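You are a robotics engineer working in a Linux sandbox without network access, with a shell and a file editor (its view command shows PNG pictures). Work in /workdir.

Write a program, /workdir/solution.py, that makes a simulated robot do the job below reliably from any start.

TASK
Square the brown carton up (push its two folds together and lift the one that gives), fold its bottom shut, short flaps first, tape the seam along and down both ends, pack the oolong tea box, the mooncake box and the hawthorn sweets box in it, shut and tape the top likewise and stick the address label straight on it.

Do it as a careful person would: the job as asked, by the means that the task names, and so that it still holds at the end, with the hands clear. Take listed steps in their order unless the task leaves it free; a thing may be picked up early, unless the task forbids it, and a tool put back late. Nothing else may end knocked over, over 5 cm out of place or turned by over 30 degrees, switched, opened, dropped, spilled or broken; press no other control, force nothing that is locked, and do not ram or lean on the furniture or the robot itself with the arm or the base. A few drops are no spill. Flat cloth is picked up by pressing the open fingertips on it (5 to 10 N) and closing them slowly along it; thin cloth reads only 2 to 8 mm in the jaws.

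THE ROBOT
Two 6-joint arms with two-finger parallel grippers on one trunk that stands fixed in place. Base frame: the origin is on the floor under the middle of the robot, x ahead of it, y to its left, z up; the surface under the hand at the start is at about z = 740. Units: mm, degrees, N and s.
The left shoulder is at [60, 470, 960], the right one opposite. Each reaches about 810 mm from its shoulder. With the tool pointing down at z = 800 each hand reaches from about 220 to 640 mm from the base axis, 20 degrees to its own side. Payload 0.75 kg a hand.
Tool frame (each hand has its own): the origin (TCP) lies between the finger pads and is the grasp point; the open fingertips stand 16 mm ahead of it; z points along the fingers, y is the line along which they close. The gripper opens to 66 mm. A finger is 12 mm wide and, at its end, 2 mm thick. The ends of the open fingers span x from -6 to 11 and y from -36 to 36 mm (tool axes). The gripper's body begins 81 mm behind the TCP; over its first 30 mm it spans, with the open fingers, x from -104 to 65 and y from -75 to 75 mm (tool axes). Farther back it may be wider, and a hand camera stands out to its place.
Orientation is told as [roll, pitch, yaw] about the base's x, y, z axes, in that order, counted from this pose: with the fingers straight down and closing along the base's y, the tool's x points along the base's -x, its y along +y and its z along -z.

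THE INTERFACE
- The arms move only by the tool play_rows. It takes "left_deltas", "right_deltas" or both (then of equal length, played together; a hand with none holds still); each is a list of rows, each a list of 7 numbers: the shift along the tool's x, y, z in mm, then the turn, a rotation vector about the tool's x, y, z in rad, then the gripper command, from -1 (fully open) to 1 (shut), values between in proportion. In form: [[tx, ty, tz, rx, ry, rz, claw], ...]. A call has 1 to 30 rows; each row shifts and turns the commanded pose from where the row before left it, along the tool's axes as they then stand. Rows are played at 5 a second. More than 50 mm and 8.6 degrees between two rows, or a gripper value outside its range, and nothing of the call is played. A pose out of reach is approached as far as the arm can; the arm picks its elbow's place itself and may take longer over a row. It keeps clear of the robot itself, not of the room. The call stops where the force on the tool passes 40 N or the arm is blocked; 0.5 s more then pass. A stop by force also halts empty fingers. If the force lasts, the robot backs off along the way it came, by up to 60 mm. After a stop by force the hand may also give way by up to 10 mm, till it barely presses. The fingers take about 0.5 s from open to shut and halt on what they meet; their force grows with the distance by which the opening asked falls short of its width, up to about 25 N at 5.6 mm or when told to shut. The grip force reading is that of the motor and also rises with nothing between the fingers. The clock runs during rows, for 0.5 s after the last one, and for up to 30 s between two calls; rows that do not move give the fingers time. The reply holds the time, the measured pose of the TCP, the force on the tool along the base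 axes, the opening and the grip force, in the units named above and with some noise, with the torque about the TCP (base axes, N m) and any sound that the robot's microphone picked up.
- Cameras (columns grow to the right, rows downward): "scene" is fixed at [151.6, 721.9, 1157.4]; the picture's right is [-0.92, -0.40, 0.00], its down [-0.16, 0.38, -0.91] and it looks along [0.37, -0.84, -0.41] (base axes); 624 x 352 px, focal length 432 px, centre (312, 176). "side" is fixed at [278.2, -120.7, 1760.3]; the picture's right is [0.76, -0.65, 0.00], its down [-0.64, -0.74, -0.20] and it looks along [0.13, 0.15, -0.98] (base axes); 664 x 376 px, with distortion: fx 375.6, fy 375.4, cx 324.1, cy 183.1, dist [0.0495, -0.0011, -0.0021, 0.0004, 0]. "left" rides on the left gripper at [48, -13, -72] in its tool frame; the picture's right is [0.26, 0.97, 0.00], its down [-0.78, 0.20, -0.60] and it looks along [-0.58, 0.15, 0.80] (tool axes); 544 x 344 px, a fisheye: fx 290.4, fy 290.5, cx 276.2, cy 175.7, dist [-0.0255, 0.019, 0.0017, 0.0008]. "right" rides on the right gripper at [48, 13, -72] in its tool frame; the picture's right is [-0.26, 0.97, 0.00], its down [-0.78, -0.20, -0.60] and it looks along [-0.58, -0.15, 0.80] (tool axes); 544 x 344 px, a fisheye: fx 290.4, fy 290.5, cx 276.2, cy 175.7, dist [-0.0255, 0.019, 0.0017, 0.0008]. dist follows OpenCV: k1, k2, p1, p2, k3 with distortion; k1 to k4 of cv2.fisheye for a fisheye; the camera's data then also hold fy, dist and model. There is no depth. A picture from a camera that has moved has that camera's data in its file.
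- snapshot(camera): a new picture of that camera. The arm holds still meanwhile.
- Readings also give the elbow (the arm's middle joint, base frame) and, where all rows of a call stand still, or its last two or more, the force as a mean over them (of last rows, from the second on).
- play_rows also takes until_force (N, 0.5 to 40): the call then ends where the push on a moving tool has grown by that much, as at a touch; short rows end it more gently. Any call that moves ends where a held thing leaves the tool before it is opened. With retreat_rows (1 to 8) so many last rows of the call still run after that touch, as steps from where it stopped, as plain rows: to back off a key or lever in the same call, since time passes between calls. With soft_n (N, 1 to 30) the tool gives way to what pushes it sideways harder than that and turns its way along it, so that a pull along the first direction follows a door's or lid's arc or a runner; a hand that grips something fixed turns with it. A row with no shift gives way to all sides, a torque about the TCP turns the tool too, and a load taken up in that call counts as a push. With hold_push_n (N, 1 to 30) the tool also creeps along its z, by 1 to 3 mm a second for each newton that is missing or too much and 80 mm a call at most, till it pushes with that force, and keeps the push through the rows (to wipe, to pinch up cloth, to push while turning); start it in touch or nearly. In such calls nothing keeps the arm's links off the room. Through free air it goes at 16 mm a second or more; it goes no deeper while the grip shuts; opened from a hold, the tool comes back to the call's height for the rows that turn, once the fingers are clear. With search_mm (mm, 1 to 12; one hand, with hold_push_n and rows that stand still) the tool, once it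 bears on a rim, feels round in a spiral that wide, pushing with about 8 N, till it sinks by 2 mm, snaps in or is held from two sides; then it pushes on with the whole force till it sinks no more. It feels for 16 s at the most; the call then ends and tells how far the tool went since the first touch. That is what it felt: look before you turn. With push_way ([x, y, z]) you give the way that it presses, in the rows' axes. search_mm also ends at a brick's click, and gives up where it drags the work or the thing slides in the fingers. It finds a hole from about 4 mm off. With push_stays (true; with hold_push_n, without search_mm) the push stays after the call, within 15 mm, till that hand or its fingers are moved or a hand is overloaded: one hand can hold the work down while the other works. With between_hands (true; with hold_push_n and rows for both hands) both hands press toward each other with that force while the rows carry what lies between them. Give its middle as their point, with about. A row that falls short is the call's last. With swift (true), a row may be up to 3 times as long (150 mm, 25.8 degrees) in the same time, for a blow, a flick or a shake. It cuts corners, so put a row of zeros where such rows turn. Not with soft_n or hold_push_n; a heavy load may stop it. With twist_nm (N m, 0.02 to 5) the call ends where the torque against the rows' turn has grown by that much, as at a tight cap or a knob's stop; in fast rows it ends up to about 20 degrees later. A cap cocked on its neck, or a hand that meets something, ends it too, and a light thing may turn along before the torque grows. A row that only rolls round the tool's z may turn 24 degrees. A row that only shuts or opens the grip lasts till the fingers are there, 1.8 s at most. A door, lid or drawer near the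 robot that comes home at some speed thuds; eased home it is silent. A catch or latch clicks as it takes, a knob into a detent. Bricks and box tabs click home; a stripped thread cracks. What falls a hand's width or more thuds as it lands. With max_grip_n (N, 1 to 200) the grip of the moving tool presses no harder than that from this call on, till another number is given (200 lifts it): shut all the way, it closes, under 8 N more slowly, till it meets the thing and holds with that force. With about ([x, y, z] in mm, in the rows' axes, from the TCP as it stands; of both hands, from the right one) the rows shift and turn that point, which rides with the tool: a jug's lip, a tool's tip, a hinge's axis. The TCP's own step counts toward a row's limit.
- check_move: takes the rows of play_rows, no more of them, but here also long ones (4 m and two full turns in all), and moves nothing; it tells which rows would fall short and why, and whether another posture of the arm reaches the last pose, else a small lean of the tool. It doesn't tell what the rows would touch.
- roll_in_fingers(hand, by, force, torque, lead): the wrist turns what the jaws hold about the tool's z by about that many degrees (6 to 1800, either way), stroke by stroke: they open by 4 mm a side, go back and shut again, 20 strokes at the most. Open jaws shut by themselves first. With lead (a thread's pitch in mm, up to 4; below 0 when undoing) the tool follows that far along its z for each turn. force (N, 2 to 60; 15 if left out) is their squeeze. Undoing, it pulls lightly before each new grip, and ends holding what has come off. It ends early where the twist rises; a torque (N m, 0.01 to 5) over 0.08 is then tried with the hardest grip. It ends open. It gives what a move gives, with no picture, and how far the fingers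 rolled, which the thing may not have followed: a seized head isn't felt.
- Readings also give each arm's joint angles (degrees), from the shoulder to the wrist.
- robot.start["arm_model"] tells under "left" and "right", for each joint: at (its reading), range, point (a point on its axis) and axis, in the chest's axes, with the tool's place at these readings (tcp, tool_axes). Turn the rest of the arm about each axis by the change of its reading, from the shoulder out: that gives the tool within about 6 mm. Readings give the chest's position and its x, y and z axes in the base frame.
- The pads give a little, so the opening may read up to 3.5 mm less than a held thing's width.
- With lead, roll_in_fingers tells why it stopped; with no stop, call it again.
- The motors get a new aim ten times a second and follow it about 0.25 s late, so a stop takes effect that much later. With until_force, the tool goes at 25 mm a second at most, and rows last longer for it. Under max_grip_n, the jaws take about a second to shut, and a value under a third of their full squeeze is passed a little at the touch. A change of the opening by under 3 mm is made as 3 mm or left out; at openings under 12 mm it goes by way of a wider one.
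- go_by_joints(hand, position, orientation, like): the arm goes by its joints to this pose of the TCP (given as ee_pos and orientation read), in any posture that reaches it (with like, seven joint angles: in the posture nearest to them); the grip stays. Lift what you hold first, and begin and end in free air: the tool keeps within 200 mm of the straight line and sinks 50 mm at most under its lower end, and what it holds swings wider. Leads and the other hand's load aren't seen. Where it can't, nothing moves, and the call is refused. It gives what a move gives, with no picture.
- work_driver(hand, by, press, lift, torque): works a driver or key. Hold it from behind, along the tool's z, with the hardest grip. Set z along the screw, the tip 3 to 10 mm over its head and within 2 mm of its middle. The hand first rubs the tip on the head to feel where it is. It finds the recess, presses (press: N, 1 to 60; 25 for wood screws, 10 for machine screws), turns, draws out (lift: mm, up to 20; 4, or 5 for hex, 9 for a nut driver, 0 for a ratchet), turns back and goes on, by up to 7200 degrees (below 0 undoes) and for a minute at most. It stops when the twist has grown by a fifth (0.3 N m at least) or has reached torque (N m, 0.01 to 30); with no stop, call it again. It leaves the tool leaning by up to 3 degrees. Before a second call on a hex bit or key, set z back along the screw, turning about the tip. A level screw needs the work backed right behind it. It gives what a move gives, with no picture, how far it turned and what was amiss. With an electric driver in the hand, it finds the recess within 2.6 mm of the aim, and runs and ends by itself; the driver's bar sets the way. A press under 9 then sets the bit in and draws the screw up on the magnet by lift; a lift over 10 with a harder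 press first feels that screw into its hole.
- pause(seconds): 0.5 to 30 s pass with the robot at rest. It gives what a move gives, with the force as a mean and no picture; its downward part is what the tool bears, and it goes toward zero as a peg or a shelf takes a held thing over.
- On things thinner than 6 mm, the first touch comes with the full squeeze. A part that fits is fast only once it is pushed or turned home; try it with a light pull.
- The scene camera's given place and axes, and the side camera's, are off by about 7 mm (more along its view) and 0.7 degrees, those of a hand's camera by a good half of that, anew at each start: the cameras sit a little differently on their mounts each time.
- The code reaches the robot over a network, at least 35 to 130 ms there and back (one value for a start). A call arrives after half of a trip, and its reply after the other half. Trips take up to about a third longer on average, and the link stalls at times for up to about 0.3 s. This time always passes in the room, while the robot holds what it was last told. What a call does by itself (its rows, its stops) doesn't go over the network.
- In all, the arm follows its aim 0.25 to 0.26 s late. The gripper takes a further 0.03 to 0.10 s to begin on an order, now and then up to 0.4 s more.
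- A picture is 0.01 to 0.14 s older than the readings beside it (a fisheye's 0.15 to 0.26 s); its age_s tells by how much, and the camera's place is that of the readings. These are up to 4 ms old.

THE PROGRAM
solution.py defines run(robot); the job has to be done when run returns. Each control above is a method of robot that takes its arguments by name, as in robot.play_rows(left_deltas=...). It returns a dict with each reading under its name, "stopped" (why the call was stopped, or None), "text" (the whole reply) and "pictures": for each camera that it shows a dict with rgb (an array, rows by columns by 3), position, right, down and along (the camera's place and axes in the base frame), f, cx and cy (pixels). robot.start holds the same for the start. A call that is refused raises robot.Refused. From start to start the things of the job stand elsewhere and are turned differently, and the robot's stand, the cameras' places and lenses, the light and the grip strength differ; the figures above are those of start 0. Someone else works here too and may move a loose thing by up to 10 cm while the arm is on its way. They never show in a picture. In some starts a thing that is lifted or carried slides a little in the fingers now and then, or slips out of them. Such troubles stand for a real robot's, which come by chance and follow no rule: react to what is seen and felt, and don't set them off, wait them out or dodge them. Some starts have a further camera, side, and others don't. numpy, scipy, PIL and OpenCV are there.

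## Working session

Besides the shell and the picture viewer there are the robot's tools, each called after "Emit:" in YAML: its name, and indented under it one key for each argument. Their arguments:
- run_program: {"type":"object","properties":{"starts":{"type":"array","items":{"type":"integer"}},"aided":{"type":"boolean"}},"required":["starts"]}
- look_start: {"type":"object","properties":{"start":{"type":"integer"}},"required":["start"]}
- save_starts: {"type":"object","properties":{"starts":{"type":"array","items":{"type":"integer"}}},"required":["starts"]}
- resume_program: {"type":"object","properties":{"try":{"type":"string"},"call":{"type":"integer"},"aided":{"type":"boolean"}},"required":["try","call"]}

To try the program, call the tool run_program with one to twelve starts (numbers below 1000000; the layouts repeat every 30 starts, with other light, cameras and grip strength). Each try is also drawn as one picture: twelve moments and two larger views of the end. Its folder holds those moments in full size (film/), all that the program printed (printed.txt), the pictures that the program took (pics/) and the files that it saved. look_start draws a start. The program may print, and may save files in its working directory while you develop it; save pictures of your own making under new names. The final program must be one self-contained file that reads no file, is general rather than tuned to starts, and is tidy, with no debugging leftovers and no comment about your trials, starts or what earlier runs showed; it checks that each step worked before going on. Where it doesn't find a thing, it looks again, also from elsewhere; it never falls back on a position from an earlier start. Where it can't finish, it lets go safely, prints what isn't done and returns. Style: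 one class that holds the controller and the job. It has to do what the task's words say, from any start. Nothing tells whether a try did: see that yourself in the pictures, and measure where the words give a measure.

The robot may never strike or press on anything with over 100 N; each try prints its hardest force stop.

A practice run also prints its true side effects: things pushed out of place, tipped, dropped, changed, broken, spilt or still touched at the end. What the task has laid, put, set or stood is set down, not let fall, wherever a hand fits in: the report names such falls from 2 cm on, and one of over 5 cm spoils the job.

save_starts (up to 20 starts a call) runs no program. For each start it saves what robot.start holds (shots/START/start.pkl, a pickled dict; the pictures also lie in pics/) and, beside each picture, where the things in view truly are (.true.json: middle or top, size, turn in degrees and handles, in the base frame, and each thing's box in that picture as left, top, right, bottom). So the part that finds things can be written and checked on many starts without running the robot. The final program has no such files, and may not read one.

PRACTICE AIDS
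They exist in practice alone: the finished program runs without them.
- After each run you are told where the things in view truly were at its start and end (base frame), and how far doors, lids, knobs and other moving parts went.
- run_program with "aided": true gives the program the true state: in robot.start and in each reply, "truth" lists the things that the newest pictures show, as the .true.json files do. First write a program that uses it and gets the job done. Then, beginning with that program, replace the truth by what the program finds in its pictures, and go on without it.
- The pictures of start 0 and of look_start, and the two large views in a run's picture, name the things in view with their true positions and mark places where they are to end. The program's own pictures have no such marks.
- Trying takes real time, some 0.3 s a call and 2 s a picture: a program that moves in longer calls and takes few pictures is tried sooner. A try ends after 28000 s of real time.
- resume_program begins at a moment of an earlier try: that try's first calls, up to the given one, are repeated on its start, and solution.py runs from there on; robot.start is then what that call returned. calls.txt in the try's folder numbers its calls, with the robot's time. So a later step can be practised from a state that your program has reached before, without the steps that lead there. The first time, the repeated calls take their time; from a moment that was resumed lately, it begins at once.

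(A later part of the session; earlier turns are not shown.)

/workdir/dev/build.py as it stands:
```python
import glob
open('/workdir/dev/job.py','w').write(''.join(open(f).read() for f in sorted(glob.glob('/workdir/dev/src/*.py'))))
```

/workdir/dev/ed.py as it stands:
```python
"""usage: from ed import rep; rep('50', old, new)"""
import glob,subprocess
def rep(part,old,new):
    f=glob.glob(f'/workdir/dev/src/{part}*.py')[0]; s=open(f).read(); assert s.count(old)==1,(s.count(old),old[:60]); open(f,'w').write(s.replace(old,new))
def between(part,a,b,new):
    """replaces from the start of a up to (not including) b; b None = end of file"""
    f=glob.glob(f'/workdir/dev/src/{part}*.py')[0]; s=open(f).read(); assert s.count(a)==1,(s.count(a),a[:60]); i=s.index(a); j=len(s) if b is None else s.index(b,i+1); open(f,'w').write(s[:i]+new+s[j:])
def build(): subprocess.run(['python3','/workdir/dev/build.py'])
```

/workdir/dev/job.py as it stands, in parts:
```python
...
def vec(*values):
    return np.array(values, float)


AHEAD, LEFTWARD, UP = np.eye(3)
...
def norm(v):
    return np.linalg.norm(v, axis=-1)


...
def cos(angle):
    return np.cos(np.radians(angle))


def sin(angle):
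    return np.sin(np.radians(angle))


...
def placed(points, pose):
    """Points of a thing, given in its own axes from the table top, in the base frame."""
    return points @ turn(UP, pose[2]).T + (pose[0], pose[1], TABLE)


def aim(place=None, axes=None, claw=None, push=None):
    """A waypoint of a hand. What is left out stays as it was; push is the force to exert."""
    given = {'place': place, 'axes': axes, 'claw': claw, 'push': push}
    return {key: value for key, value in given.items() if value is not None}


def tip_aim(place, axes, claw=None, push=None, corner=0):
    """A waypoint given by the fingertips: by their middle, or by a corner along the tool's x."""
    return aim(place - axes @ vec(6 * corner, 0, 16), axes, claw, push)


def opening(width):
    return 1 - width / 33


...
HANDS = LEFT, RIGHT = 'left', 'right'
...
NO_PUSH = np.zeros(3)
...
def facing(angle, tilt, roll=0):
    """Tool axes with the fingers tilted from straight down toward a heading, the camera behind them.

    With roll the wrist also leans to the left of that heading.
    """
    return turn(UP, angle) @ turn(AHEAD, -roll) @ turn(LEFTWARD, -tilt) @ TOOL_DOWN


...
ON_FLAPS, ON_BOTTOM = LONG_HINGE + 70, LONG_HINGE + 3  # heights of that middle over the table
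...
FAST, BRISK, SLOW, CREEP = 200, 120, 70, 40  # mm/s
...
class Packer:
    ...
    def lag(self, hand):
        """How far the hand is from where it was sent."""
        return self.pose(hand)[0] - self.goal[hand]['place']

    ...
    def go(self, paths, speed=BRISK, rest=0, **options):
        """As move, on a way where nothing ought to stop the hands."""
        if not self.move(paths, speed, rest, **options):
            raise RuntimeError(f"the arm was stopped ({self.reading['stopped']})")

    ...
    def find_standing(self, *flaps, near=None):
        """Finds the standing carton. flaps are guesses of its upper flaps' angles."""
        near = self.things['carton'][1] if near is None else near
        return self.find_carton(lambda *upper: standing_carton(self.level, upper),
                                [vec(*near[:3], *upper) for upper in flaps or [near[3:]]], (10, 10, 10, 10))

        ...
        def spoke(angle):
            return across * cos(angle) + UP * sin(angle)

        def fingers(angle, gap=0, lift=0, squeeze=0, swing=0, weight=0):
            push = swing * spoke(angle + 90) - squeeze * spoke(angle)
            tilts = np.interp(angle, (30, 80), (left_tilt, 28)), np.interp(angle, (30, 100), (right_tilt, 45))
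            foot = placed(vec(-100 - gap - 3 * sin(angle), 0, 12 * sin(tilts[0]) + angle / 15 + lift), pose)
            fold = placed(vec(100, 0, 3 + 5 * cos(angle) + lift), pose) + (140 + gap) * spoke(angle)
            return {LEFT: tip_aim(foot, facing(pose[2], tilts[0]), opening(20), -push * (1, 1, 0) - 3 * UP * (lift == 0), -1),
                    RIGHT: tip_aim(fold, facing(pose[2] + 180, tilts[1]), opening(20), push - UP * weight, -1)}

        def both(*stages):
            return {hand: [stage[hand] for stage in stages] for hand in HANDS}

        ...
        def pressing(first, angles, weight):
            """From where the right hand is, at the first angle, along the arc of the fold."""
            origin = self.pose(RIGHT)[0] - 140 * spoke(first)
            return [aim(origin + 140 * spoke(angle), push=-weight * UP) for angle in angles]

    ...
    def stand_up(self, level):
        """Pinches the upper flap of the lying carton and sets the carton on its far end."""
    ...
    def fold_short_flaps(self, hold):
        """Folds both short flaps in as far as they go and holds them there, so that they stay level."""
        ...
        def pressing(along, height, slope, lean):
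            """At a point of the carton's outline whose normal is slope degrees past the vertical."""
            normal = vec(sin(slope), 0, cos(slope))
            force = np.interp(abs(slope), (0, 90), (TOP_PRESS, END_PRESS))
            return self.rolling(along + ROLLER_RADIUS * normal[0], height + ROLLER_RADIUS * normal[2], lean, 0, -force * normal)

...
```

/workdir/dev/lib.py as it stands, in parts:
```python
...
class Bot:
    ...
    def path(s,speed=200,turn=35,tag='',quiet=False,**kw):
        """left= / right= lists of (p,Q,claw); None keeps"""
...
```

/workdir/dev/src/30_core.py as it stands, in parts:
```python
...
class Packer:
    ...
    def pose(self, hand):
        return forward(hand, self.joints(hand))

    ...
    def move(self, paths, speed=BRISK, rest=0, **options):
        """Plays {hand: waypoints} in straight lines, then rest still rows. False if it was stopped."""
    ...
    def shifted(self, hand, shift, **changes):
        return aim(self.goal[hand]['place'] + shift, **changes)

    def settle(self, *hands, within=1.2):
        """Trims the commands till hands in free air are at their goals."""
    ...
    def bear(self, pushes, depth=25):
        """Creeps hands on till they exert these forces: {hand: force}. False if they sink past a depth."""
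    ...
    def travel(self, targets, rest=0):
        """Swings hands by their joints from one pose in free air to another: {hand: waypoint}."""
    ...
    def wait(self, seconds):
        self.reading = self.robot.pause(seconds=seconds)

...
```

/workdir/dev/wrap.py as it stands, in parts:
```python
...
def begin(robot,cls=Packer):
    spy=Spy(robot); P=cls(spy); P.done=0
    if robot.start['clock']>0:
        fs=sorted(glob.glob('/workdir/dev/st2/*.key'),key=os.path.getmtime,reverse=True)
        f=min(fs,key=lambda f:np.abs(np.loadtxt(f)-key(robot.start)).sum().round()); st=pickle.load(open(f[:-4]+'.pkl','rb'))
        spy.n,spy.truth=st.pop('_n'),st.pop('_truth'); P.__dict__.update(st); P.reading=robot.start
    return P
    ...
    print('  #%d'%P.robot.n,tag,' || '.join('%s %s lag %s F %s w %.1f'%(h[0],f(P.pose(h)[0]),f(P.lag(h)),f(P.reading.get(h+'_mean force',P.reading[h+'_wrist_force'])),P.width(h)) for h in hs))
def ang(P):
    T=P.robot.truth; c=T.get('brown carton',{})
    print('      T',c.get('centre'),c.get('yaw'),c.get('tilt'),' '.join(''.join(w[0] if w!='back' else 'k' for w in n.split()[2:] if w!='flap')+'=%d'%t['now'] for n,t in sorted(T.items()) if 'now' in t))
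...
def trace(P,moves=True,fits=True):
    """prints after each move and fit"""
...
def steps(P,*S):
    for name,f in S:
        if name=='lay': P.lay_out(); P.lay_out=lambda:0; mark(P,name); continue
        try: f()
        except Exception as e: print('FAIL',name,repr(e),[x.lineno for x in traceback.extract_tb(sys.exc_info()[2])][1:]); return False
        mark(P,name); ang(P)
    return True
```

Emit:
resume_program:
  try: "048_start7"
  call: 99
  aided: true

```text
start 7: the program ran to its end; ended at 165 s after 20 calls; force stops 1, the hardest at 43 N; side effects: none; picture: runs/050_start7/film.png
truly, at the start (base frame, mm): brown carton middle [420.0, 109.0, 742.0], turned -88.0 degrees; oolong tea box middle [336.0, -268.0, 760.0], turned 60.0 degrees; brown carton inside top [375.0, 107.0, 813.0], turned -88.0 degrees; mooncake box middle [459.0, -354.0, 758.0], turned 76.0 degrees; hawthorn sweets box middle [320.0, -436.0, 756.0], turned -87.0 degrees; address label middle [651.0, -282.0, 815.0], turned -79.0 degrees; brown carton left bottom flap middle [336.0, 135.0, 748.0], turned to 0.0 degrees (shut 90.0, open 0.0); brown carton front bottom flap middle [334.0, 105.0, 742.0], turned to 0.0 degrees (shut 90.0, open 0.0); brown carton left wall middle [419.0, 139.0, 748.0], turned to 2.0 degrees (shut 90.0, open 0.0); brown carton back bottom flap middle [339.0, -35.0, 751.0], turned to 0.0 degrees (shut 90.0, open 0.0); brown carton back wall middle [426.0, -31.0, 751.0], turned to 178.0 degrees (shut 90.0, open 0.0); brown carton right bottom flap middle [345.0, -65.0, 744.0], turned to -0.0 degrees (shut 90.0, open 0.0); brown carton left top flap middle [501.0, 142.0, 748.0], turned to 0.0 degrees (shut 90.0, open 0.0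); brown carton front top flap middle [506.0, 112.0, 742.0], turned to 0.0 degrees (shut 90.0, open 0.0); brown carton right wall middle [427.0, -62.0, 744.0], turned to 2.0 degrees (shut 90.0, open 0.0); brown carton back top flap middle [512.0, -28.0, 751.0], turned to 0.0 degrees (shut 90.0, open 0.0)
truly, at the end (base frame, mm): brown carton middle [415.0, 213.0, 742.0], turned -86.0 degrees; oolong tea box middle [294.0, -269.0, 760.0], turned 119.0 degrees; brown carton inside top [370.0, 210.0, 813.0], turned -86.0 degrees; mooncake box middle [459.0, -354.0, 758.0], turned 76.0 degrees; hawthorn sweets box middle [320.0, -436.0, 756.0], turned -87.0 degrees; address label middle [651.0, -282.0, 815.0], turned -79.0 degrees; red tape gun middle [444.0, 356.0, 769.0], turned 11.0 degrees; brown carton left wall middle [412.0, 263.0, 793.0], turned to 43.0 degrees (shut 90.0, open 0.0); brown carton left top flap middle [494.0, 269.0, 793.0], turned to 0.0 degrees (shut 90.0, open 0.0); brown carton right wall middle [425.0, 61.0, 790.0], turned to 43.0 degrees (shut 90.0, open 0.0); brown carton left bottom flap middle [329.0, 257.0, 792.0], turned to 1.7 degrees (shut 90.0, open 0.0); brown carton back wall middle [422.0, 111.0, 841.0], turned to 137.0 degrees (shut 90.0, open 0.0); brown carton right bottom flap middle [343.0, 56.0, 790.0], turned to -0.0 degrees (shut 90.0, open 0.0); brown carton right top flap middle [507.0, 67.0, 790.0], turned to -0.0 degrees (shut 90.0, open 0.0); brown carton back bottom flap middle [336.0, 106.0, 841.0], turned to 0.0 degrees (shut 90.0, open 0.0); brown carton back top flap middle [508.0, 117.0, 841.0], turned to 0.0 degrees (shut 90.0, open 0.0)
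truly, parts that move: brown carton left bottom flap turns from 90 (shut) to 0 (open) degrees: 0 at the start, 0 to 1.7 on the way, 1.7 at the end; brown carton front bottom flap turns from 90 (shut) to 0 (open) degrees: 0 at the start, 0 to 0 on the way, 0 at the end; brown carton left wall turns from 90 (shut) to 0 (open) degrees: 2 at the start, 2 to 101 on the way, 43 at the end; brown carton back bottom flap turns from 90 (shut) to 0 (open) degrees: 0 at the start, 0 to 0 on the way, 0 at the end; brown carton back wall turns from 90 (shut) to 0 (open) degrees: 178 at the start, 79 to 178 on the way, 137 at the end; brown carton right bottom flap turns from 90 (shut) to 0 (open) degrees: -0 at the start, -0 to -0 on the way, -0 at the end; brown carton left top flap turns from 90 (shut) to 0 (open) degrees: 0 at the start, 0 to 0 on the way, 0 at the end; brown carton front top flap turns from 90 (shut) to 0 (open) degrees: 0 at the start, 0 to 0.2 on the way, 0.2 at the end
 430 -162 772 lag 0 0 0 F 1 1 -2 w 19.2
      T [420.0, 109.0, 742.0] -88.0 0 kb=0 kt=0 kw=178 fb=0 ft=0 lb=0 lt=0 lw=2 rb=0 rt=0 rw=2
  #104 raise_walls:1110 l 413 211 756 lag -3 -5 -1 F -3 25 5 w 20.2 || r 431 -146 758 lag 2 3 1 F 1 -24 7 w 19.2
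      T [420.0, 107.0, 742.0] -88.0 0 kb=0 kt=0 kw=178 fb=0 ft=0 lb=0 lt=0 lw=2 rb=0 rt=0 rw=2
  #105 raise_walls:1112 l 413 212 756 lag -3 -5 -3 F -1 21 -1 w 20.2 || r 427 -134 809 lag -1 4 1 F -0 -23 4 w 19.2
      T [420.0, 107.0, 742.0] -88.0 0 kb=0 kt=0 kw=156 fb=0 ft=0 lb=0 lt=0 lw=23 rb=0 rt=0 rw=23
  #106 raise_walls:1113 l 412 225 757 lag -3 3 -7 F 3 6 -5 w 20.2 || r 421 17 892 lag -2 2 5 F -8 -11 14 w 18.2
      T [420.0, 107.0, 742.0] -88.0 0 kb=0 kt=0 kw=79 fb=0 ft=0 lb=0 lt=0 lw=101 rb=0 rt=0 rw=101
  #107 raise_walls:1114 l 408 307 903 lag -1 -3 -3 F -0 0 -3 w 20.2 || r 420 41 865 lag -0 -6 -18 F -6 -7 0 w 19.2
      T [416.0, 209.0, 747.0] -86.0 3 kb=0 kt=0 kw=118 fb=0 ft=0 lb=1 lt=0 lw=61 rb=0 rt=0 rw=61
  #108 raise_walls:1117 r 415 50 833 lag -4 -8 -22 F -4 -6 1 w 19.2
      T [414.0, 216.0, 742.0] -86.0 0 kb=0 kt=0 kw=117 fb=0 ft=0 lb=1 lt=0 lw=62 rb=0 rt=0 rw=62
  #109 raise_walls:1118 r 410 47 800 lag -9 -11 -33 F 1 1 1 w 19.2
      T [414.0, 216.0, 742.0] -87.0 0 kb=0 kt=0 kw=124 fb=0 ft=0 lb=1 lt=0 lw=55 rb=0 rt=0 rw=55
  #111 raise_walls:1120 r 412 -31 830 lag 0 -2 -5 F 4 4 -2 w 19.2
      T [414.0, 217.0, 742.0] -87.0 0 kb=0 kt=0 kw=135 fb=0 ft=0 lb=1 lt=0 lw=45 rb=0 rt=0 rw=45
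  #112 raise_walls:1121 r 416 -120 930 lag 1 -1 -4 F 5 3 -2 w 19.2
      T [414.0, 217.0, 742.0] -87.0 0 kb=0 kt=0 kw=135 fb=0 ft=0 lb=1 lt=0 lw=45 rb=0 rt=0 rw=45
    fit find_carton [413.7 211.7 -87.   46.1] 0.84
  #118 raise_walls:1107 l 407 337 859 lag 0 -1 -1 F -0 0 2 w 19.8 || r 427 -7 969 lag 2 3 2 F -5 -4 -1 w 27.2
      T [414.0, 217.0, 742.0] -87.0 0 kb=0 kt=0 kw=135 fb=0 ft=0 lb=1 lt=0 lw=45 rb=0 rt=0 rw=45
   !!#119 ['stopped in row 5 (left hand): the force on the tool passed its limit at 43 N (the readings are from after the stop); the commanded pose is now the measured one']
  #119 raise_walls:1108 l 417 335 803 lag 0 0 0 F -0 -1 5 w 20.2 || r 426 -8 886 lag 0 0 0 F -0 -1 -0 w 20.2
      T [415.0, 213.0, 742.0] -86.0 0 kb=0 kt=0 kw=137 fb=0 ft=0 lb=1 lt=0 lw=43 rb=0 rt=0 rw=43
FAIL square RuntimeError('the arm was stopped (stopped in row 5 (left hand): the force on the tool passed its limit at 43 N (the readings are from after the stop); the commanded pose is now the measured one)') [1072, 1108, 605]
```

```bash
cd /workdir; cat > /tmp/e.py <<'E'
import sys; sys.path.insert(0,'/workdir/dev')
from ed import *
between('50','        def pressing(first','        self.travel(fingers(start, 14, 100))','''        def pressing(first, angles, weight):
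            """From where the right hand is, at the first angle, along the arc of the fold."""
            origin = self.pose(RIGHT)[0] - 140 * spoke(first)
            return [aim(origin + 140 * spoke(angle), push=-weight * UP) for angle in angles]

''')
between('50','            self.move({LEFT: [aim(self.pose(LEFT)[0] + rise','            self.bear({RIGHT: -18','''            self.move(both(fingers(104, squeeze=4, swing=5, weight=17)), CREEP, rest=1)
            self.move({LEFT: [aim(self.pose(LEFT)[0] + rise * UP - back * across, push=NO_PUSH)
                              for rise, back in ((3, 12), (25, 35), (150, 90))],
                       RIGHT: [self.shifted(RIGHT, -drop * (UP + across), push=-18 * UP) for drop in (6, 12, 16)]}, SLOW, rest=1)
''')
build()
E
python3 /tmp/e.py; python3 dev/dry3.py 7 | head -1; python3 dev/dry2.py | cut -c1-60 | awk '{printf "%s | ", $0} NR%3==0 {print ""}'
```

```text
7 square t=41 calls 11 pics 4 arms 135 joint 25 q6 34 room 6 <square.raise_walls ('l', 46, array([393., 328., 804.]))>
 0 moves 2 slides 2 end [420.  50. -90.] t=119 calls 52 pics |  1 moves 2 slides 2 end [420.  50. -90.] t=115 calls 52 pics |  2 moves 2 slides 1 end [420.  50. -90.] t=107 calls 46 pics | 
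 3 moves 2 slides 1 end [430.  50. -90.] t=101 calls 44 pics |  4 moves 1 slides 1 end [390.  70. -90.] t=76 calls 32 pics  |  5 moves 4D slides 1 end [410.  80. -90.] t=112 calls 51 pic | 
 6 moves 1 slides 3 end [380.  50. -90.] t=112 calls 48 pics |  7 moves 0 slides 0 end [429.  47. -89.] t=40 calls 12 pics  |  8 moves 2 slides 1 end [410.  50. -90.] t=95 calls 44 pics  | 
 9 moves 2 slides 2 end [360.  60. -90.] t=120 calls 52 pics | 10 moves 1 slides 1 end [420.  50. -90.] t=78 calls 32 pics  | 11 moves 1 slides 1 end [430.  50. -90.] t=79 calls 32 pics  | 
12 moves 1 slides 1 end [390.  40. -90.] t=79 calls 32 pics  | 13 moves 1 slides 1 end [390.  50. -90.] t=78 calls 32 pics  | 14 moves 1 slides 1 end [420.  40. -90.] t=78 calls 32 pics  | 
15 moves 2 slides 2 end [380.  60. -95.] t=120 calls 52 pics | 16 moves 2 slides 1 end [430.  50. -90.] t=102 calls 44 pics | 17 moves 2 slides 1 end [420.  50. -90.] t=96 calls 44 pics  | 
18 moves 0 slides 2 end [400.  50. -90.] t=74 calls 28 pics  | 19 moves 2 slides 2 end [420.  50. -90.] t=117 calls 52 pics | 20 moves 1 slides 1 end [370.  40. -90.] t=76 calls 32 pics  | 
21 moves 2 slides 2 end [420.  40. -90.] t=119 calls 52 pics | 22 moves 1 slides 1 end [420.  50. -90.] t=79 calls 32 pics  | 23 moves 1 slides 1 end [390.  50. -90.] t=78 calls 32 pics  | 
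24 moves 2 slides 1 end [430.  60. -90.] t=97 calls 44 pics  | 25 moves 1 slides 1 end [420.  70. -90.] t=80 calls 32 pics  | 26 moves 2 slides 1 end [390.  60. -90.] t=97 calls 44 pics  | 
27 moves 2 slides 1 end [430.  50. -90.] t=97 calls 44 pics  | 28 moves 2 slides 2 end [420.  50. -90.] t=116 calls 52 pics | 29 moves 2 slides 2 end [410.  50. -90.] t=116 calls 52 pics | 
```

Emit:
resume_program:
  try: "048_start7"
  call: 99
  aided: true

```text
start 7: the program ran to its end; ended at 165 s after 20 calls; force stops 1, the hardest at 40 N; side effects: none; picture: runs/051_start7/film.png
truly, at the start (base frame, mm): brown carton middle [420.0, 109.0, 742.0], turned -88.0 degrees; oolong tea box middle [336.0, -268.0, 760.0], turned 60.0 degrees; brown carton inside top [375.0, 107.0, 813.0], turned -88.0 degrees; mooncake box middle [459.0, -354.0, 758.0], turned 76.0 degrees; hawthorn sweets box middle [320.0, -436.0, 756.0], turned -87.0 degrees; address label middle [651.0, -282.0, 815.0], turned -79.0 degrees; brown carton left bottom flap middle [336.0, 135.0, 748.0], turned to 0.0 degrees (shut 90.0, open 0.0); brown carton front bottom flap middle [334.0, 105.0, 742.0], turned to 0.0 degrees (shut 90.0, open 0.0); brown carton left wall middle [419.0, 139.0, 748.0], turned to 2.0 degrees (shut 90.0, open 0.0); brown carton back bottom flap middle [339.0, -35.0, 751.0], turned to 0.0 degrees (shut 90.0, open 0.0); brown carton back wall middle [426.0, -31.0, 751.0], turned to 178.0 degrees (shut 90.0, open 0.0); brown carton right bottom flap middle [345.0, -65.0, 744.0], turned to -0.0 degrees (shut 90.0, open 0.0); brown carton left top flap middle [501.0, 142.0, 748.0], turned to 0.0 degrees (shut 90.0, open 0.0); brown carton front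 top flap middle [506.0, 112.0, 742.0], turned to 0.0 degrees (shut 90.0, open 0.0); brown carton right wall middle [427.0, -62.0, 744.0], turned to 2.0 degrees (shut 90.0, open 0.0); brown carton back top flap middle [512.0, -28.0, 751.0], turned to 0.0 degrees (shut 90.0, open 0.0)
truly, at the end (base frame, mm): brown carton middle [418.0, 190.0, 742.0], turned -88.0 degrees; oolong tea box middle [294.0, -269.0, 760.0], turned 119.0 degrees; brown carton inside top [374.0, 188.0, 813.0], turned -88.0 degrees; mooncake box middle [459.0, -354.0, 758.0], turned 76.0 degrees; hawthorn sweets box middle [320.0, -436.0, 756.0], turned -87.0 degrees; address label middle [651.0, -282.0, 815.0], turned -79.0 degrees; brown carton left wall middle [416.0, 246.0, 798.0], turned to 49.9 degrees (shut 90.0, open 0.0); red tape gun middle [445.0, 351.0, 769.0], turned 14.0 degrees; brown carton left top flap middle [499.0, 249.0, 799.0], turned to -0.0 degrees (shut 90.0, open 0.0); brown carton left bottom flap middle [334.0, 243.0, 799.0], turned to -0.0 degrees (shut 90.0, open 0.0); brown carton right wall middle [424.0, 43.0, 796.0], turned to 49.9 degrees (shut 90.0, open 0.0); brown carton back wall middle [422.0, 100.0, 853.0], turned to 130.1 degrees (shut 90.0, open 0.0); brown carton right bottom flap middle [342.0, 40.0, 796.0], turned to 0.0 degrees (shut 90.0, open 0.0); brown carton right top flap middle [506.0, 47.0, 796.0], turned to 0.0 degrees (shut 90.0, open 0.0); brown carton back bottom flap middle [335.0, 96.0, 853.0], turned to 0.0 degrees (shut 90.0, open 0.0); brown carton back top flap middle [508.0, 103.0, 853.0], turned to 0.0 degrees (shut 90.0, open 0.0)
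truly, parts that move: brown carton left bottom flap turns from 90 (shut) to 0 (open) degrees: 0 at the start, 0 to 0 on the way, -0 at the end; brown carton front bottom flap turns from 90 (shut) to 0 (open) degrees: 0 at the start, 0 to 0.1 on the way, 0.1 at the end; brown carton left wall turns from 90 (shut) to 0 (open) degrees: 2 at the start, 2 to 103.5 on the way, 49.9 at the end; brown carton back bottom flap turns from 90 (shut) to 0 (open) degrees: 0 at the start, 0 to 0 on the way, 0 at the end; brown carton back wall turns from 90 (shut) to 0 (open) degrees: 178 at the start, 76.4 to 178 on the way, 130.1 at the end; brown carton right bottom flap turns from 90 (shut) to 0 (open) degrees: -0 at the start, -0 to -0 on the way, 0 at the end; brown carton left top flap turns from 90 (shut) to 0 (open) degrees: 0 at the start, 0 to 0 on the way, -0 at the end; brown carton front top flap turns from 90 (shut) to 0 (open) degrees: 0 at the start, 0 to 0.3 on the way, 0.3 at the end
 ft=0 lb=0 lt=0 lw=2 rb=0 rt=0 rw=2
  #104 raise_walls:1110 l 413 211 756 lag -3 -5 -1 F -3 25 5 w 20.2 || r 430 -146 758 lag 1 2 1 F -3 -25 8 w 19.2
      T [420.0, 107.0, 742.0] -88.0 0 kb=0 kt=0 kw=178 fb=0 ft=0 lb=0 lt=0 lw=2 rb=0 rt=0 rw=2
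  #105 raise_walls:1112 l 413 211 756 lag -3 -6 -3 F -0 20 -0 w 20.2 || r 428 -135 809 lag -1 3 1 F -1 -24 5 w 18.9
      T [420.0, 106.0, 742.0] -88.0 0 kb=0 kt=0 kw=156 fb=0 ft=0 lb=0 lt=0 lw=23 rb=0 rt=0 rw=23
  #106 raise_walls:1113 l 412 225 757 lag -3 3 -7 F 2 7 -4 w 20.2 || r 421 17 892 lag -2 2 5 F -8 -11 14 w 18.2
      T [420.0, 107.0, 742.0] -88.0 0 kb=0 kt=0 kw=78 fb=0 ft=0 lb=0 lt=0 lw=101 rb=0 rt=0 rw=101
  #107 raise_walls:1114 l 415 230 757 lag -0 8 -7 F 2 14 -3 w 20.2 || r 421 22 891 lag -1 -3 6 F -10 -17 24 w 20.2
      T [422.0, 107.0, 743.0] -89.0 0 kb=0 kt=0 kw=76 fb=0 ft=0 lb=0 lt=0 lw=103 rb=0 rt=0 rw=103
  #108 raise_walls:1115 l 414 320 901 lag 2 1 -6 F 1 -1 -3 w 20.2 || r 415 30 833 lag -7 -11 -36 F -5 -6 1 w 21.1
      T [419.0, 189.0, 742.0] -88.0 0 kb=0 kt=0 kw=115 fb=0 ft=0 lb=0 lt=0 lw=64 rb=0 rt=0 rw=64
  #109 raise_walls:1118 r 412 30 800 lag -10 -11 -33 F 1 0 2 w 21.1
      T [418.0, 190.0, 742.0] -88.0 0 kb=0 kt=0 kw=121 fb=0 ft=0 lb=0 lt=0 lw=58 rb=0 rt=0 rw=58
  #111 raise_walls:1120 r 413 -46 830 lag -1 -1 -4 F 4 4 -3 w 21.1
      T [418.0, 190.0, 742.0] -88.0 0 kb=0 kt=0 kw=130 fb=0 ft=0 lb=0 lt=0 lw=49 rb=0 rt=0 rw=49
  #112 raise_walls:1121 r 417 -135 932 lag 1 0 -2 F 5 3 -2 w 21.1
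      T [418.0, 190.0, 742.0] -88.0 0 kb=0 kt=0 kw=130 fb=0 ft=0 lb=0 lt=0 lw=49 rb=0 rt=0 rw=49
    fit find_carton [420.9 103.  -87.2 103.7] 0.36
    fit find_carton [417.9 188.  -88.1  50.4] 0.87
  #118 raise_walls:1107 l 414 317 861 lag 1 2 0 F -0 -0 1 w 20.5 || r 425 -25 974 lag -0 0 -0 F -4 -5 0 w 30.1
      T [418.0, 190.0, 742.0] -88.0 0 kb=0 kt=0 kw=130 fb=0 ft=0 lb=0 lt=0 lw=49 rb=0 rt=0 rw=49
   !!#119 ['stopped in row 5 (left hand): the force on the tool passed its limit at 40 N (the readings are from after the stop); the commanded pose is now the measured one']
  #119 raise_walls:1108 l 425 312 803 lag 0 0 0 F 0 -0 5 w 20.8 || r 425 -22 892 lag 0 0 0 F -0 0 0 w 20.2
      T [418.0, 190.0, 742.0] -88.0 0 kb=0 kt=0 kw=130 fb=0 ft=0 lb=0 lt=0 lw=49 rb=0 rt=0 rw=49
FAIL square RuntimeError('the arm was stopped (stopped in row 5 (left hand): the force on the tool passed its limit at 40 N (the readings are from after the stop); the commanded pose is now the measured one)') [1072, 1108, 605]
```

```bash
cd /workdir; cat > /tmp/e.py <<'E'
import sys; sys.path.insert(0,'/workdir/dev')
from ed import *
between('50','        def fingers(angle, gap','        else:\n            self.move({hand: [self.shifted(hand, 15','''        def fingers(angle, gap=0, lift=0, squeeze=0, swing=0, weight=0):
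            """Late in the swing the left hand pushes the lower wall on, under the fold."""
            push = swing * spoke(angle + 90) - squeeze * spoke(angle)
            slid = 140 * max(0, cos(75) - cos(angle))
            tilts = (np.interp(angle, (30, 80, 115), (left_tilt, 28, 46)),
                     np.interp(angle, (30, 60, 90, 115), (right_tilt, 45, 35, 15)))
            foot = placed(vec(slid - 100 - gap - 3 * sin(angle), 0, 12 * sin(tilts[0]) + angle / 20 + lift), pose)
            fold = placed(vec(slid + 100, 0, 3 + 5 * cos(angle) + lift), pose) + (140 + gap) * spoke(angle)
            block = -push * (1, 1, 0) + min(3, slid) * across - 3 * UP * (lift == 0)
            return {LEFT: tip_aim(foot, facing(pose[2], tilts[0]), opening(20), block, -1),
                    RIGHT: tip_aim(fold, facing(pose[2] + 180, tilts[1]), opening(20), push - UP * weight, -1)}

        def both(*stages):
            return {hand: [stage[hand] for stage in stages] for hand in HANDS}

        def swinging(*angles):
            return both(*(fingers(angle, 0, 0, np.interp(angle, (20, 60, 90, 115), (22, 13, 9, 12)),
                                  np.interp(angle, (80, 115), (5, 8))) for angle in angles))

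        def pressing(first, angles, weight):
            """From where the right hand is, at the first angle, along the arc of the fold."""
            origin = self.pose(RIGHT)[0] - 140 * spoke(first)
            return [aim(origin + 140 * spoke(angle), push=-weight * UP) for angle in angles]

        self.travel(fingers(start, 14, 100))
        self.go(both(fingers(start, 14, 15)), rest=1)
        self.settle(*HANDS, within=2)
        self.go(both(fingers(start, 14, weight=3), fingers(start, squeeze=6, weight=3),
                     fingers(start, squeeze=22 if start < 20 else 12, weight=2)), CREEP, rest=1)
        raised = self.move(swinging(start + 6, start + 14, start + 22), CREEP, rest=1) and norm(self.lag(RIGHT)) < 22
        if raised and self.move(swinging(*np.linspace(min(start + 30, 117), 117, 10)), SLOW, rest=1):
            self.move({RIGHT: pressing(117, (119,), 16)}, CREEP)
            self.move({LEFT: [self.shifted(LEFT, back * (UP - across), push=NO_PUSH) for back in (0, 110)]}, SLOW)
            self.move({RIGHT: pressing(121, (126, 132), 15)}, CREEP, rest=1)
            self.bear({RIGHT: -18 * UP})
            self.wait(14)
            self.move({RIGHT: [*pressing(135, (125, 112, 100), 3), aim(push=NO_PUSH)]}, SLOW)
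            self.go({RIGHT: [self.shifted(RIGHT, 30 * UP + 15 * across), self.shifted(RIGHT, 70 * UP + 120 * across)]})
''')
build()
E
python3 /tmp/e.py; python3 dev/dry3.py 7 | head -1;  python3 dev/dry3.py 5 9 24 25 4| grep -i squ; sed -i 's/def ang(P):/def ang(P):\n    if not P.robot.truth: return/' dev/wrap.py
cat > solution.py <<'E'
import sys; sys.path.insert(0,'/workdir/dev')
from wrap import *
def run(robot):
    P=begin(robot); trace(P,('drag','raise_walls','stand_up','place_carton','fold_short_flaps')); P.lay_out=lambda:0
    rw=P.raise_walls
    def once(*a):
        P.raise_walls=None; rw(*a)
    P.raise_walls=once
    steps(P,('square',P.square),('stand',lambda:P.stand_up(ON_FLAPS)),('place',P.place_carton),('short',lambda:P.fold_short_flaps(20)),('look',lambda:P.find_standing((0,86,0,86))))
E
```

```text
7 square t=42 calls 12 pics 4 arms 113 joint 22 q6 34 room 8 <square.raise_walls ('l', 46, array([393., 322., 806.]))>
5 square t=42 calls 12 pics 4 arms 113 joint 19 q6 33 room 6 <square.raise_walls ('l', 50, array([440., 353., 804.]))>
25 square t=42 calls 12 pics 4 arms 113 joint 19 q6 34 room -75 <square.raise_walls ('r', 2, array([ 432., -123.,  740.]))>
```

Emit:
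resume_program:
  try: "048_start7"
  call: 99
  aided: true

```text
start 7: the program ran to its end; ended at 243 s after 60 calls; force stops 1, the hardest at 40 N; side effects: none; picture: runs/052_start7/film.png
truly, at the start (base frame, mm): brown carton middle [420.0, 109.0, 742.0], turned -88.0 degrees; oolong tea box middle [336.0, -268.0, 760.0], turned 60.0 degrees; brown carton inside top [375.0, 107.0, 813.0], turned -88.0 degrees; mooncake box middle [459.0, -354.0, 758.0], turned 76.0 degrees; hawthorn sweets box middle [320.0, -436.0, 756.0], turned -87.0 degrees; address label middle [651.0, -282.0, 815.0], turned -79.0 degrees; brown carton left bottom flap middle [336.0, 135.0, 748.0], turned to 0.0 degrees (shut 90.0, open 0.0); brown carton front bottom flap middle [334.0, 105.0, 742.0], turned to 0.0 degrees (shut 90.0, open 0.0); brown carton left wall middle [419.0, 139.0, 748.0], turned to 2.0 degrees (shut 90.0, open 0.0); brown carton back bottom flap middle [339.0, -35.0, 751.0], turned to 0.0 degrees (shut 90.0, open 0.0); brown carton back wall middle [426.0, -31.0, 751.0], turned to 178.0 degrees (shut 90.0, open 0.0); brown carton right bottom flap middle [345.0, -65.0, 744.0], turned to -0.0 degrees (shut 90.0, open 0.0); brown carton left top flap middle [501.0, 142.0, 748.0], turned to 0.0 degrees (shut 90.0, open 0.0); brown carton front top flap middle [506.0, 112.0, 742.0], turned to 0.0 degrees (shut 90.0, open 0.0); brown carton right wall middle [427.0, -62.0, 744.0], turned to 2.0 degrees (shut 90.0, open 0.0); brown carton back top flap middle [512.0, -28.0, 751.0], turned to 0.0 degrees (shut 90.0, open 0.0)
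truly, at the end (base frame, mm): brown carton middle [291.0, 39.0, 861.0], turned -129.0 degrees; oolong tea box middle [294.0, -269.0, 760.0], turned 119.0 degrees; brown carton inside top [347.0, -6.0, 906.0], turned -129.0 degrees; mooncake box middle [459.0, -354.0, 758.0], turned 76.0 degrees; hawthorn sweets box middle [320.0, -436.0, 756.0], turned -87.0 degrees; address label middle [651.0, -282.0, 815.0], turned -79.0 degrees; brown carton right bottom flap middle [278.0, -90.0, 944.0], turned to 0.9 degrees (shut 90.0, open 0.0); brown carton left bottom flap middle [407.0, 68.0, 944.0], turned to -1.8 degrees (shut 90.0, open 0.0); brown carton back bottom flap middle [394.0, -62.0, 948.0], turned to -0.5 degrees (shut 90.0, open 0.0); brown carton front bottom flap middle [291.0, 39.0, 948.0], turned to -0.3 degrees (shut 90.0, open 0.0); brown carton right wall middle [278.0, -90.0, 861.0], turned to 84.4 degrees (shut 90.0, open 0.0); brown carton left wall middle [407.0, 68.0, 861.0], turned to 84.4 degrees (shut 90.0, open 0.0); brown carton back wall middle [394.0, -62.0, 861.0], turned to 95.6 degrees (shut 90.0, open 0.0); brown carton right top flap middle [278.0, -90.0, 779.0], turned to 0.0 degrees (shut 90.0, open 0.0); red tape gun middle [436.0, 356.0, 769.0], turned 12.0 degrees; brown carton left top flap middle [407.0, 68.0, 779.0], turned to -0.0 degrees (shut 90.0, open 0.0)
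truly, parts that move: brown carton left bottom flap turns from 90 (shut) to 0 (open) degrees: 0 at the start, -15.6 to 0 on the way, -1.8 at the end; brown carton front bottom flap turns from 90 (shut) to 0 (open) degrees: 0 at the start, -0.3 to 0 on the way, -0.3 at the end; brown carton left wall turns from 90 (shut) to 0 (open) degrees: 2 at the start, 2 to 135 on the way, 84.4 at the end; brown carton back bottom flap turns from 90 (shut) to 0 (open) degrees: 0 at the start, -6.3 to 0.9 on the way, -0.5 at the end; brown carton back wall turns from 90 (shut) to 0 (open) degrees: 178 at the start, 45 to 178 on the way, 95.6 at the end; brown carton right bottom flap turns from 90 (shut) to 0 (open) degrees: -0 at the start, -0 to 3.8 on the way, 0.9 at the end; brown carton left top flap turns from 90 (shut) to 0 (open) degrees: 0 at the start, 0 to 0 on the way, -0 at the end; brown carton front top flap turns from 90 (shut) to 0 (open) degrees: 0 at the start, 0 to 1.5 on the way, 1.5 at the end
 861.0] -99.0 90 kb=0 kt=0 kw=95 fb=0 ft=1 lb=0 lt=0 lw=84 rb=0 rt=0 rw=84
  #136 place_carton:1178 l 297 68 948 lag -0 -0 1 F 1 -1 2 w 49.9
      T [300.0, 82.0, 861.0] -99.0 90 kb=0 kt=0 kw=95 fb=0 ft=1 lb=0 lt=0 lw=84 rb=0 rt=0 rw=84
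  #137 place_carton:1179 l 297 68 946 lag -1 -0 -1 F 1 -0 7 w 2.6
      T [299.0, 82.0, 861.0] -99.0 90 kb=0 kt=0 kw=95 fb=0 ft=1 lb=0 lt=0 lw=84 rb=0 rt=0 rw=84
  #138 place_carton:1183 l 322 61 948 lag 1 0 1 F 0 -0 2 w 2.6
      T [329.0, 73.0, 863.0] -130.0 91 kb=0 kt=0 kw=95 fb=0 ft=1 lb=0 lt=0 lw=84 rb=0 rt=0 rw=84
  #139 place_carton:1184 l 322 61 947 lag 1 0 -0 F -0 -0 1 w 30.4
      T [329.0, 74.0, 861.0] -130.0 90 kb=0 kt=0 kw=95 fb=0 ft=1 lb=0 lt=0 lw=84 rb=0 rt=0 rw=84
  #140 place_carton:1185 l 322 61 1037 lag 1 0 -0 F -4 5 -3 w 30.4
      T [329.0, 74.0, 861.0] -130.0 90 kb=0 kt=0 kw=95 fb=0 ft=1 lb=0 lt=0 lw=84 rb=0 rt=0 rw=84
    fit find_carton [382.5  23.   51.    1.7   4.4  -0.6  -1.4] 0.76
== call 146 t=201 place
      T [329.0, 74.0, 861.0] -130.0 90 kb=0 kt=0 kw=95 fb=0 ft=1 lb=0 lt=0 lw=84 rb=0 rt=0 rw=84
  #147 fold_short_f:1199 l 487 127 1052 lag -1 1 0 F -7 4 -3 w 0.0 || r 302 -106 1073 lag -1 -5 21 F -2 -4 -2 w 0.6
      T [329.0, 74.0, 861.0] -130.0 90 kb=0 kt=0 kw=95 fb=0 ft=1 lb=0 lt=0 lw=84 rb=0 rt=0 rw=84
  #148 fold_short_f:1200 l 479 114 972 lag 0 -1 2 F 5 -3 1 w 0.0 || r 315 -88 997 lag 3 1 26 F 1 1 3 w 0.6
      T [329.0, 74.0, 861.0] -130.0 90 kb=0 kt=0 kw=95 fb=0 ft=1 lb=0 lt=0 lw=84 rb=0 rt=0 rw=84
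  #149 fold_short_f:1201 l 450 73 900 lag 11 6 14 F 1 0 22 w 0.0 || r 362 -40 935 lag 11 1 49 F 1 -6 22 w 0.6
      T [297.0, 38.0, 861.0] -130.0 90 kb=0 kt=1 kw=95 fb=0 ft=1 lb=-2 lt=0 lw=84 rb=3 rt=0 rw=84
  #150 fold_short_f:1203 l 459 83 898 lag 19 15 14 F 1 0 19 w 0.0 || r 361 -41 935 lag 10 2 50 F 4 5 34 w 0.6
      T [296.0, 39.0, 861.0] -130.0 90 kb=0 kt=1 kw=95 fb=0 ft=1 lb=-13 lt=0 lw=84 rb=2 rt=0 rw=84
  #152 fold_short_f:1205 l 431 59 1012 lag 0 3 -8 F 0 1 -3 w 0.0 || r 363 -33 1044 lag 2 -2 24 F 0 -0 -2 w 0.6
      T [291.0, 39.0, 861.0] -129.0 90 kb=0 kt=0 kw=95 fb=0 ft=1 lb=-1 lt=0 lw=84 rb=0 rt=0 rw=84
== call 153 t=236 short
      T [291.0, 39.0, 861.0] -129.0 90 kb=0 kt=0 kw=95 fb=0 ft=1 lb=-1 lt=0 lw=84 rb=0 rt=0 rw=84
    fit find_carton [341.  -14.8  50.8   1.   86.   -0.5  86. ] 0.59
    fit find_carton [340.5 -15.5  50.7   0.8  86.   -1.   86. ] 0.59
== call 159 t=243 look
      T [291.0, 39.0, 861.0] -129.0 90 kb=0 kt=0 kw=95 fb=0 ft=1 lb=-1 lt=0 lw=84 rb=0 rt=0 rw=84
```

```bash
cd /workdir; sed -e 's/ kb=0 kt=0//; s/ fb=0 ft=0 lb=0 lt=0//; s/ rb=0 rt=0//' runs/052_start7/printed.txt | awk '/^ +T /{sub(/^ +/,"  "); printf "%s\n",$0; next} {printf "%s%s", (NR>1 && prev?"\n":""), $0; prev=0} /fit|==|!!/{print ""}' | sed -n 5,38p | cut -c1-230
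```

```text
  #104 raise_walls:1117 l 414 211 756 lag -1 -6 -2 F 4 20 5 w 20.5 || r 427 -134 811 lag -2 5 3 F 1 -21 4 w 18.9  T [420.0, 107.0, 742.0] -88.0 0 kw=155 lw=24 rw=24
  #105 raise_walls:1118 l 414 121 756 lag -5 -4 -5 F -4 2 1 w 20.2 || r 420 -42 866 lag -4 -2 -14 F -4 -5 3 w 19.2  T [421.0, -27.0, 748.0] -88.0 3 kw=45 lw=135 rw=135
  #106 raise_walls:1119 r 421 -41 864 lag 0 -4 1 F 0 -3 25 w 18.6  T [421.0, -27.0, 747.0] -88.0 3 kw=45 lw=135 rw=135
   !!#107 ['stopped in row 5 (right hand): the force on the tool passed its limit at 40 N (the readings are from after the stop); the commanded pose is now the measured one']
  #107 raise_walls:1120 l 413 136 764 lag 0 0 0 F -3 2 1 w 20.2  T [421.0, -31.0, 742.0] -88.0 0 kw=45 lw=135 rw=135
  #108 raise_walls:1121 r 431 -29 860 lag 12 -10 17 F -4 -14 7 w 19.2  T [427.0, -20.0, 742.0] -87.0 0 kw=45 lw=135 rw=135
  #109 raise_walls:1122 r 425 -29 861 lag 6 -10 1 F -1 -5 -2 w 19.2  T [427.0, -20.0, 742.0] -87.0 0 kw=45 lw=134 rw=134
  #111 raise_walls:1124 r 436 -102 927 lag 7 1 23 F 5 5 1 w 19.2  T [428.0, -20.0, 764.0] -87.0 13 kw=58 lw=122 rw=122
  #112 raise_walls:1125 r 438 -225 994 lag 4 -1 20 F 5 3 0 w 19.2  T [428.0, -20.0, 764.0] -87.0 13 kw=58 lw=122 rw=122
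    fit find_carton [423.9  43.  -88.3  90.7] 0.33
    fit find_carton [421.2  95.7 -87.8  10.6] 0.37
    fit find_carton [424.5  28.5 -87.9  96.9] 0.32
    fit find_carton [423.   68.8 -88.4  43.5] 0.31
    fit find_carton [427.6 -27.1 -86.4  90.7] 0.89
== call 119 t=162 square
  T [429.0, -25.0, 742.0] -86.0 0 kw=89 lw=90 rw=90
  #120 stand_up:1144 l 275 13 972 lag 1 -1 -2 F -1 2 2 w 65.9  T [429.0, -25.0, 742.0] -86.0 0 kw=89 lw=90 rw=90
  #121 stand_up:1145 l 312 -9 889 lag -2 1 -0 F -1 4 2 w 65.9  T [429.0, -25.0, 742.0] -86.0 0 kw=89 lw=90 rw=90
  #122 stand_up:1146 l 351 -32 886 lag -2 -1 -0 F -1 3 3 w 65.9  T [435.0, -26.0, 742.0] -89.0 0 kw=94 lw=85 rw=85
  #123 stand_up:1148 l 352 -33 888 lag -0 -2 1 F -1 3 3 w 2.6  T [435.0, -25.0, 743.0] -90.0 1 kb=-6 kt=0 kw=95 lw=84 rw=84
  #124 stand_up:1149 l 441 59 965 lag 1 1 -1 F -6 5 -2 w 2.6  T [303.0, 87.0, 879.0] -100.0 88 kb=-1 kt=0 kw=95 lw=84 rw=84
  #125 stand_up:1150 l 441 55 946 lag 1 -2 11 F -1 -2 7 w 2.6  T [300.0, 84.0, 865.0] -99.0 90 kw=95 lw=84 rw=84
  #126 stand_up:1151 l 442 55 946 lag 1 -2 11 F 1 -1 0 w 36.5  T [300.0, 82.0, 861.0] -99.0 90 kw=95 lw=84 rw=84
  #127 stand_up:1152 l 450 104 1011 lag -2 -0 -6 F -2 -0 -2 w 36.5  T [300.0, 82.0, 861.0] -99.0 90 kw=95 lw=84 rw=84
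    fit find_carton [368.1  56.8  81.1   0.5  -5.8   0.3   4.4] 0.80
== call 133 t=185 stand
  T [300.0, 82.0, 861.0] -99.0 90 kw=95 fb=0 ft=1 lb=0 lt=0 lw=84 rw=84
  #134 place_carton:1176 l 297 69 1058 lag -2 1 1 F -3 4 -3 w 49.9  T [300.0, 82.0, 861.0] -99.0 90 kw=95 fb=0 ft=1 lb=0 lt=0 lw=84 rw=84
  #135 place_carton:1177 l 297 69 1005 lag -1 1 -2 F 5 -6 1 w 49.9  T [300.0, 82.0, 861.0] -99.0 90 kw=95 fb=0 ft=1 lb=0 lt=0 lw=84 rw=84
  #136 place_carton:1178 l 297 68 948 lag -0 -0 1 F 1 -1 2 w 49.9  T [300.0, 82.0, 861.0] -99.0 90 kw=95 fb=0 ft=1 lb=0 lt=0 lw=84 rw=84
  #137 place_carton:1179 l 297 68 946 lag -1 -0 -1 F 1 -0 7 w 2.6  T [299.0, 82.0, 861.0] -99.0 90 kw=95 fb=0 ft=1 lb=0 lt=0 lw=84 rw=84
  #138 place_carton:1183 l 322 61 948 lag 1 0 1 F 0 -0 2 w 2.6  T [329.0, 73.0, 863.0] -130.0 91 kw=95 fb=0 ft=1 lb=0 lt=0 lw=84 rw=84
  #139 place_carton:1184 l 322 61 947 lag 1 0 -0 F -0 -0 1 w 30.4  T [329.0, 74.0, 861.0] -130.0 90 kw=95 fb=0 ft=1 lb=0 lt=0 lw=84 rw=84
  #140 place_carton:1185 l 322 61 1037 lag 1 0 -0 F -4 5 -3 w 30.4  T [329.0, 74.0, 861.0] -130.0 90 kw=95 fb=0 ft=1 lb=0 lt=0 lw=84 rw=84
```

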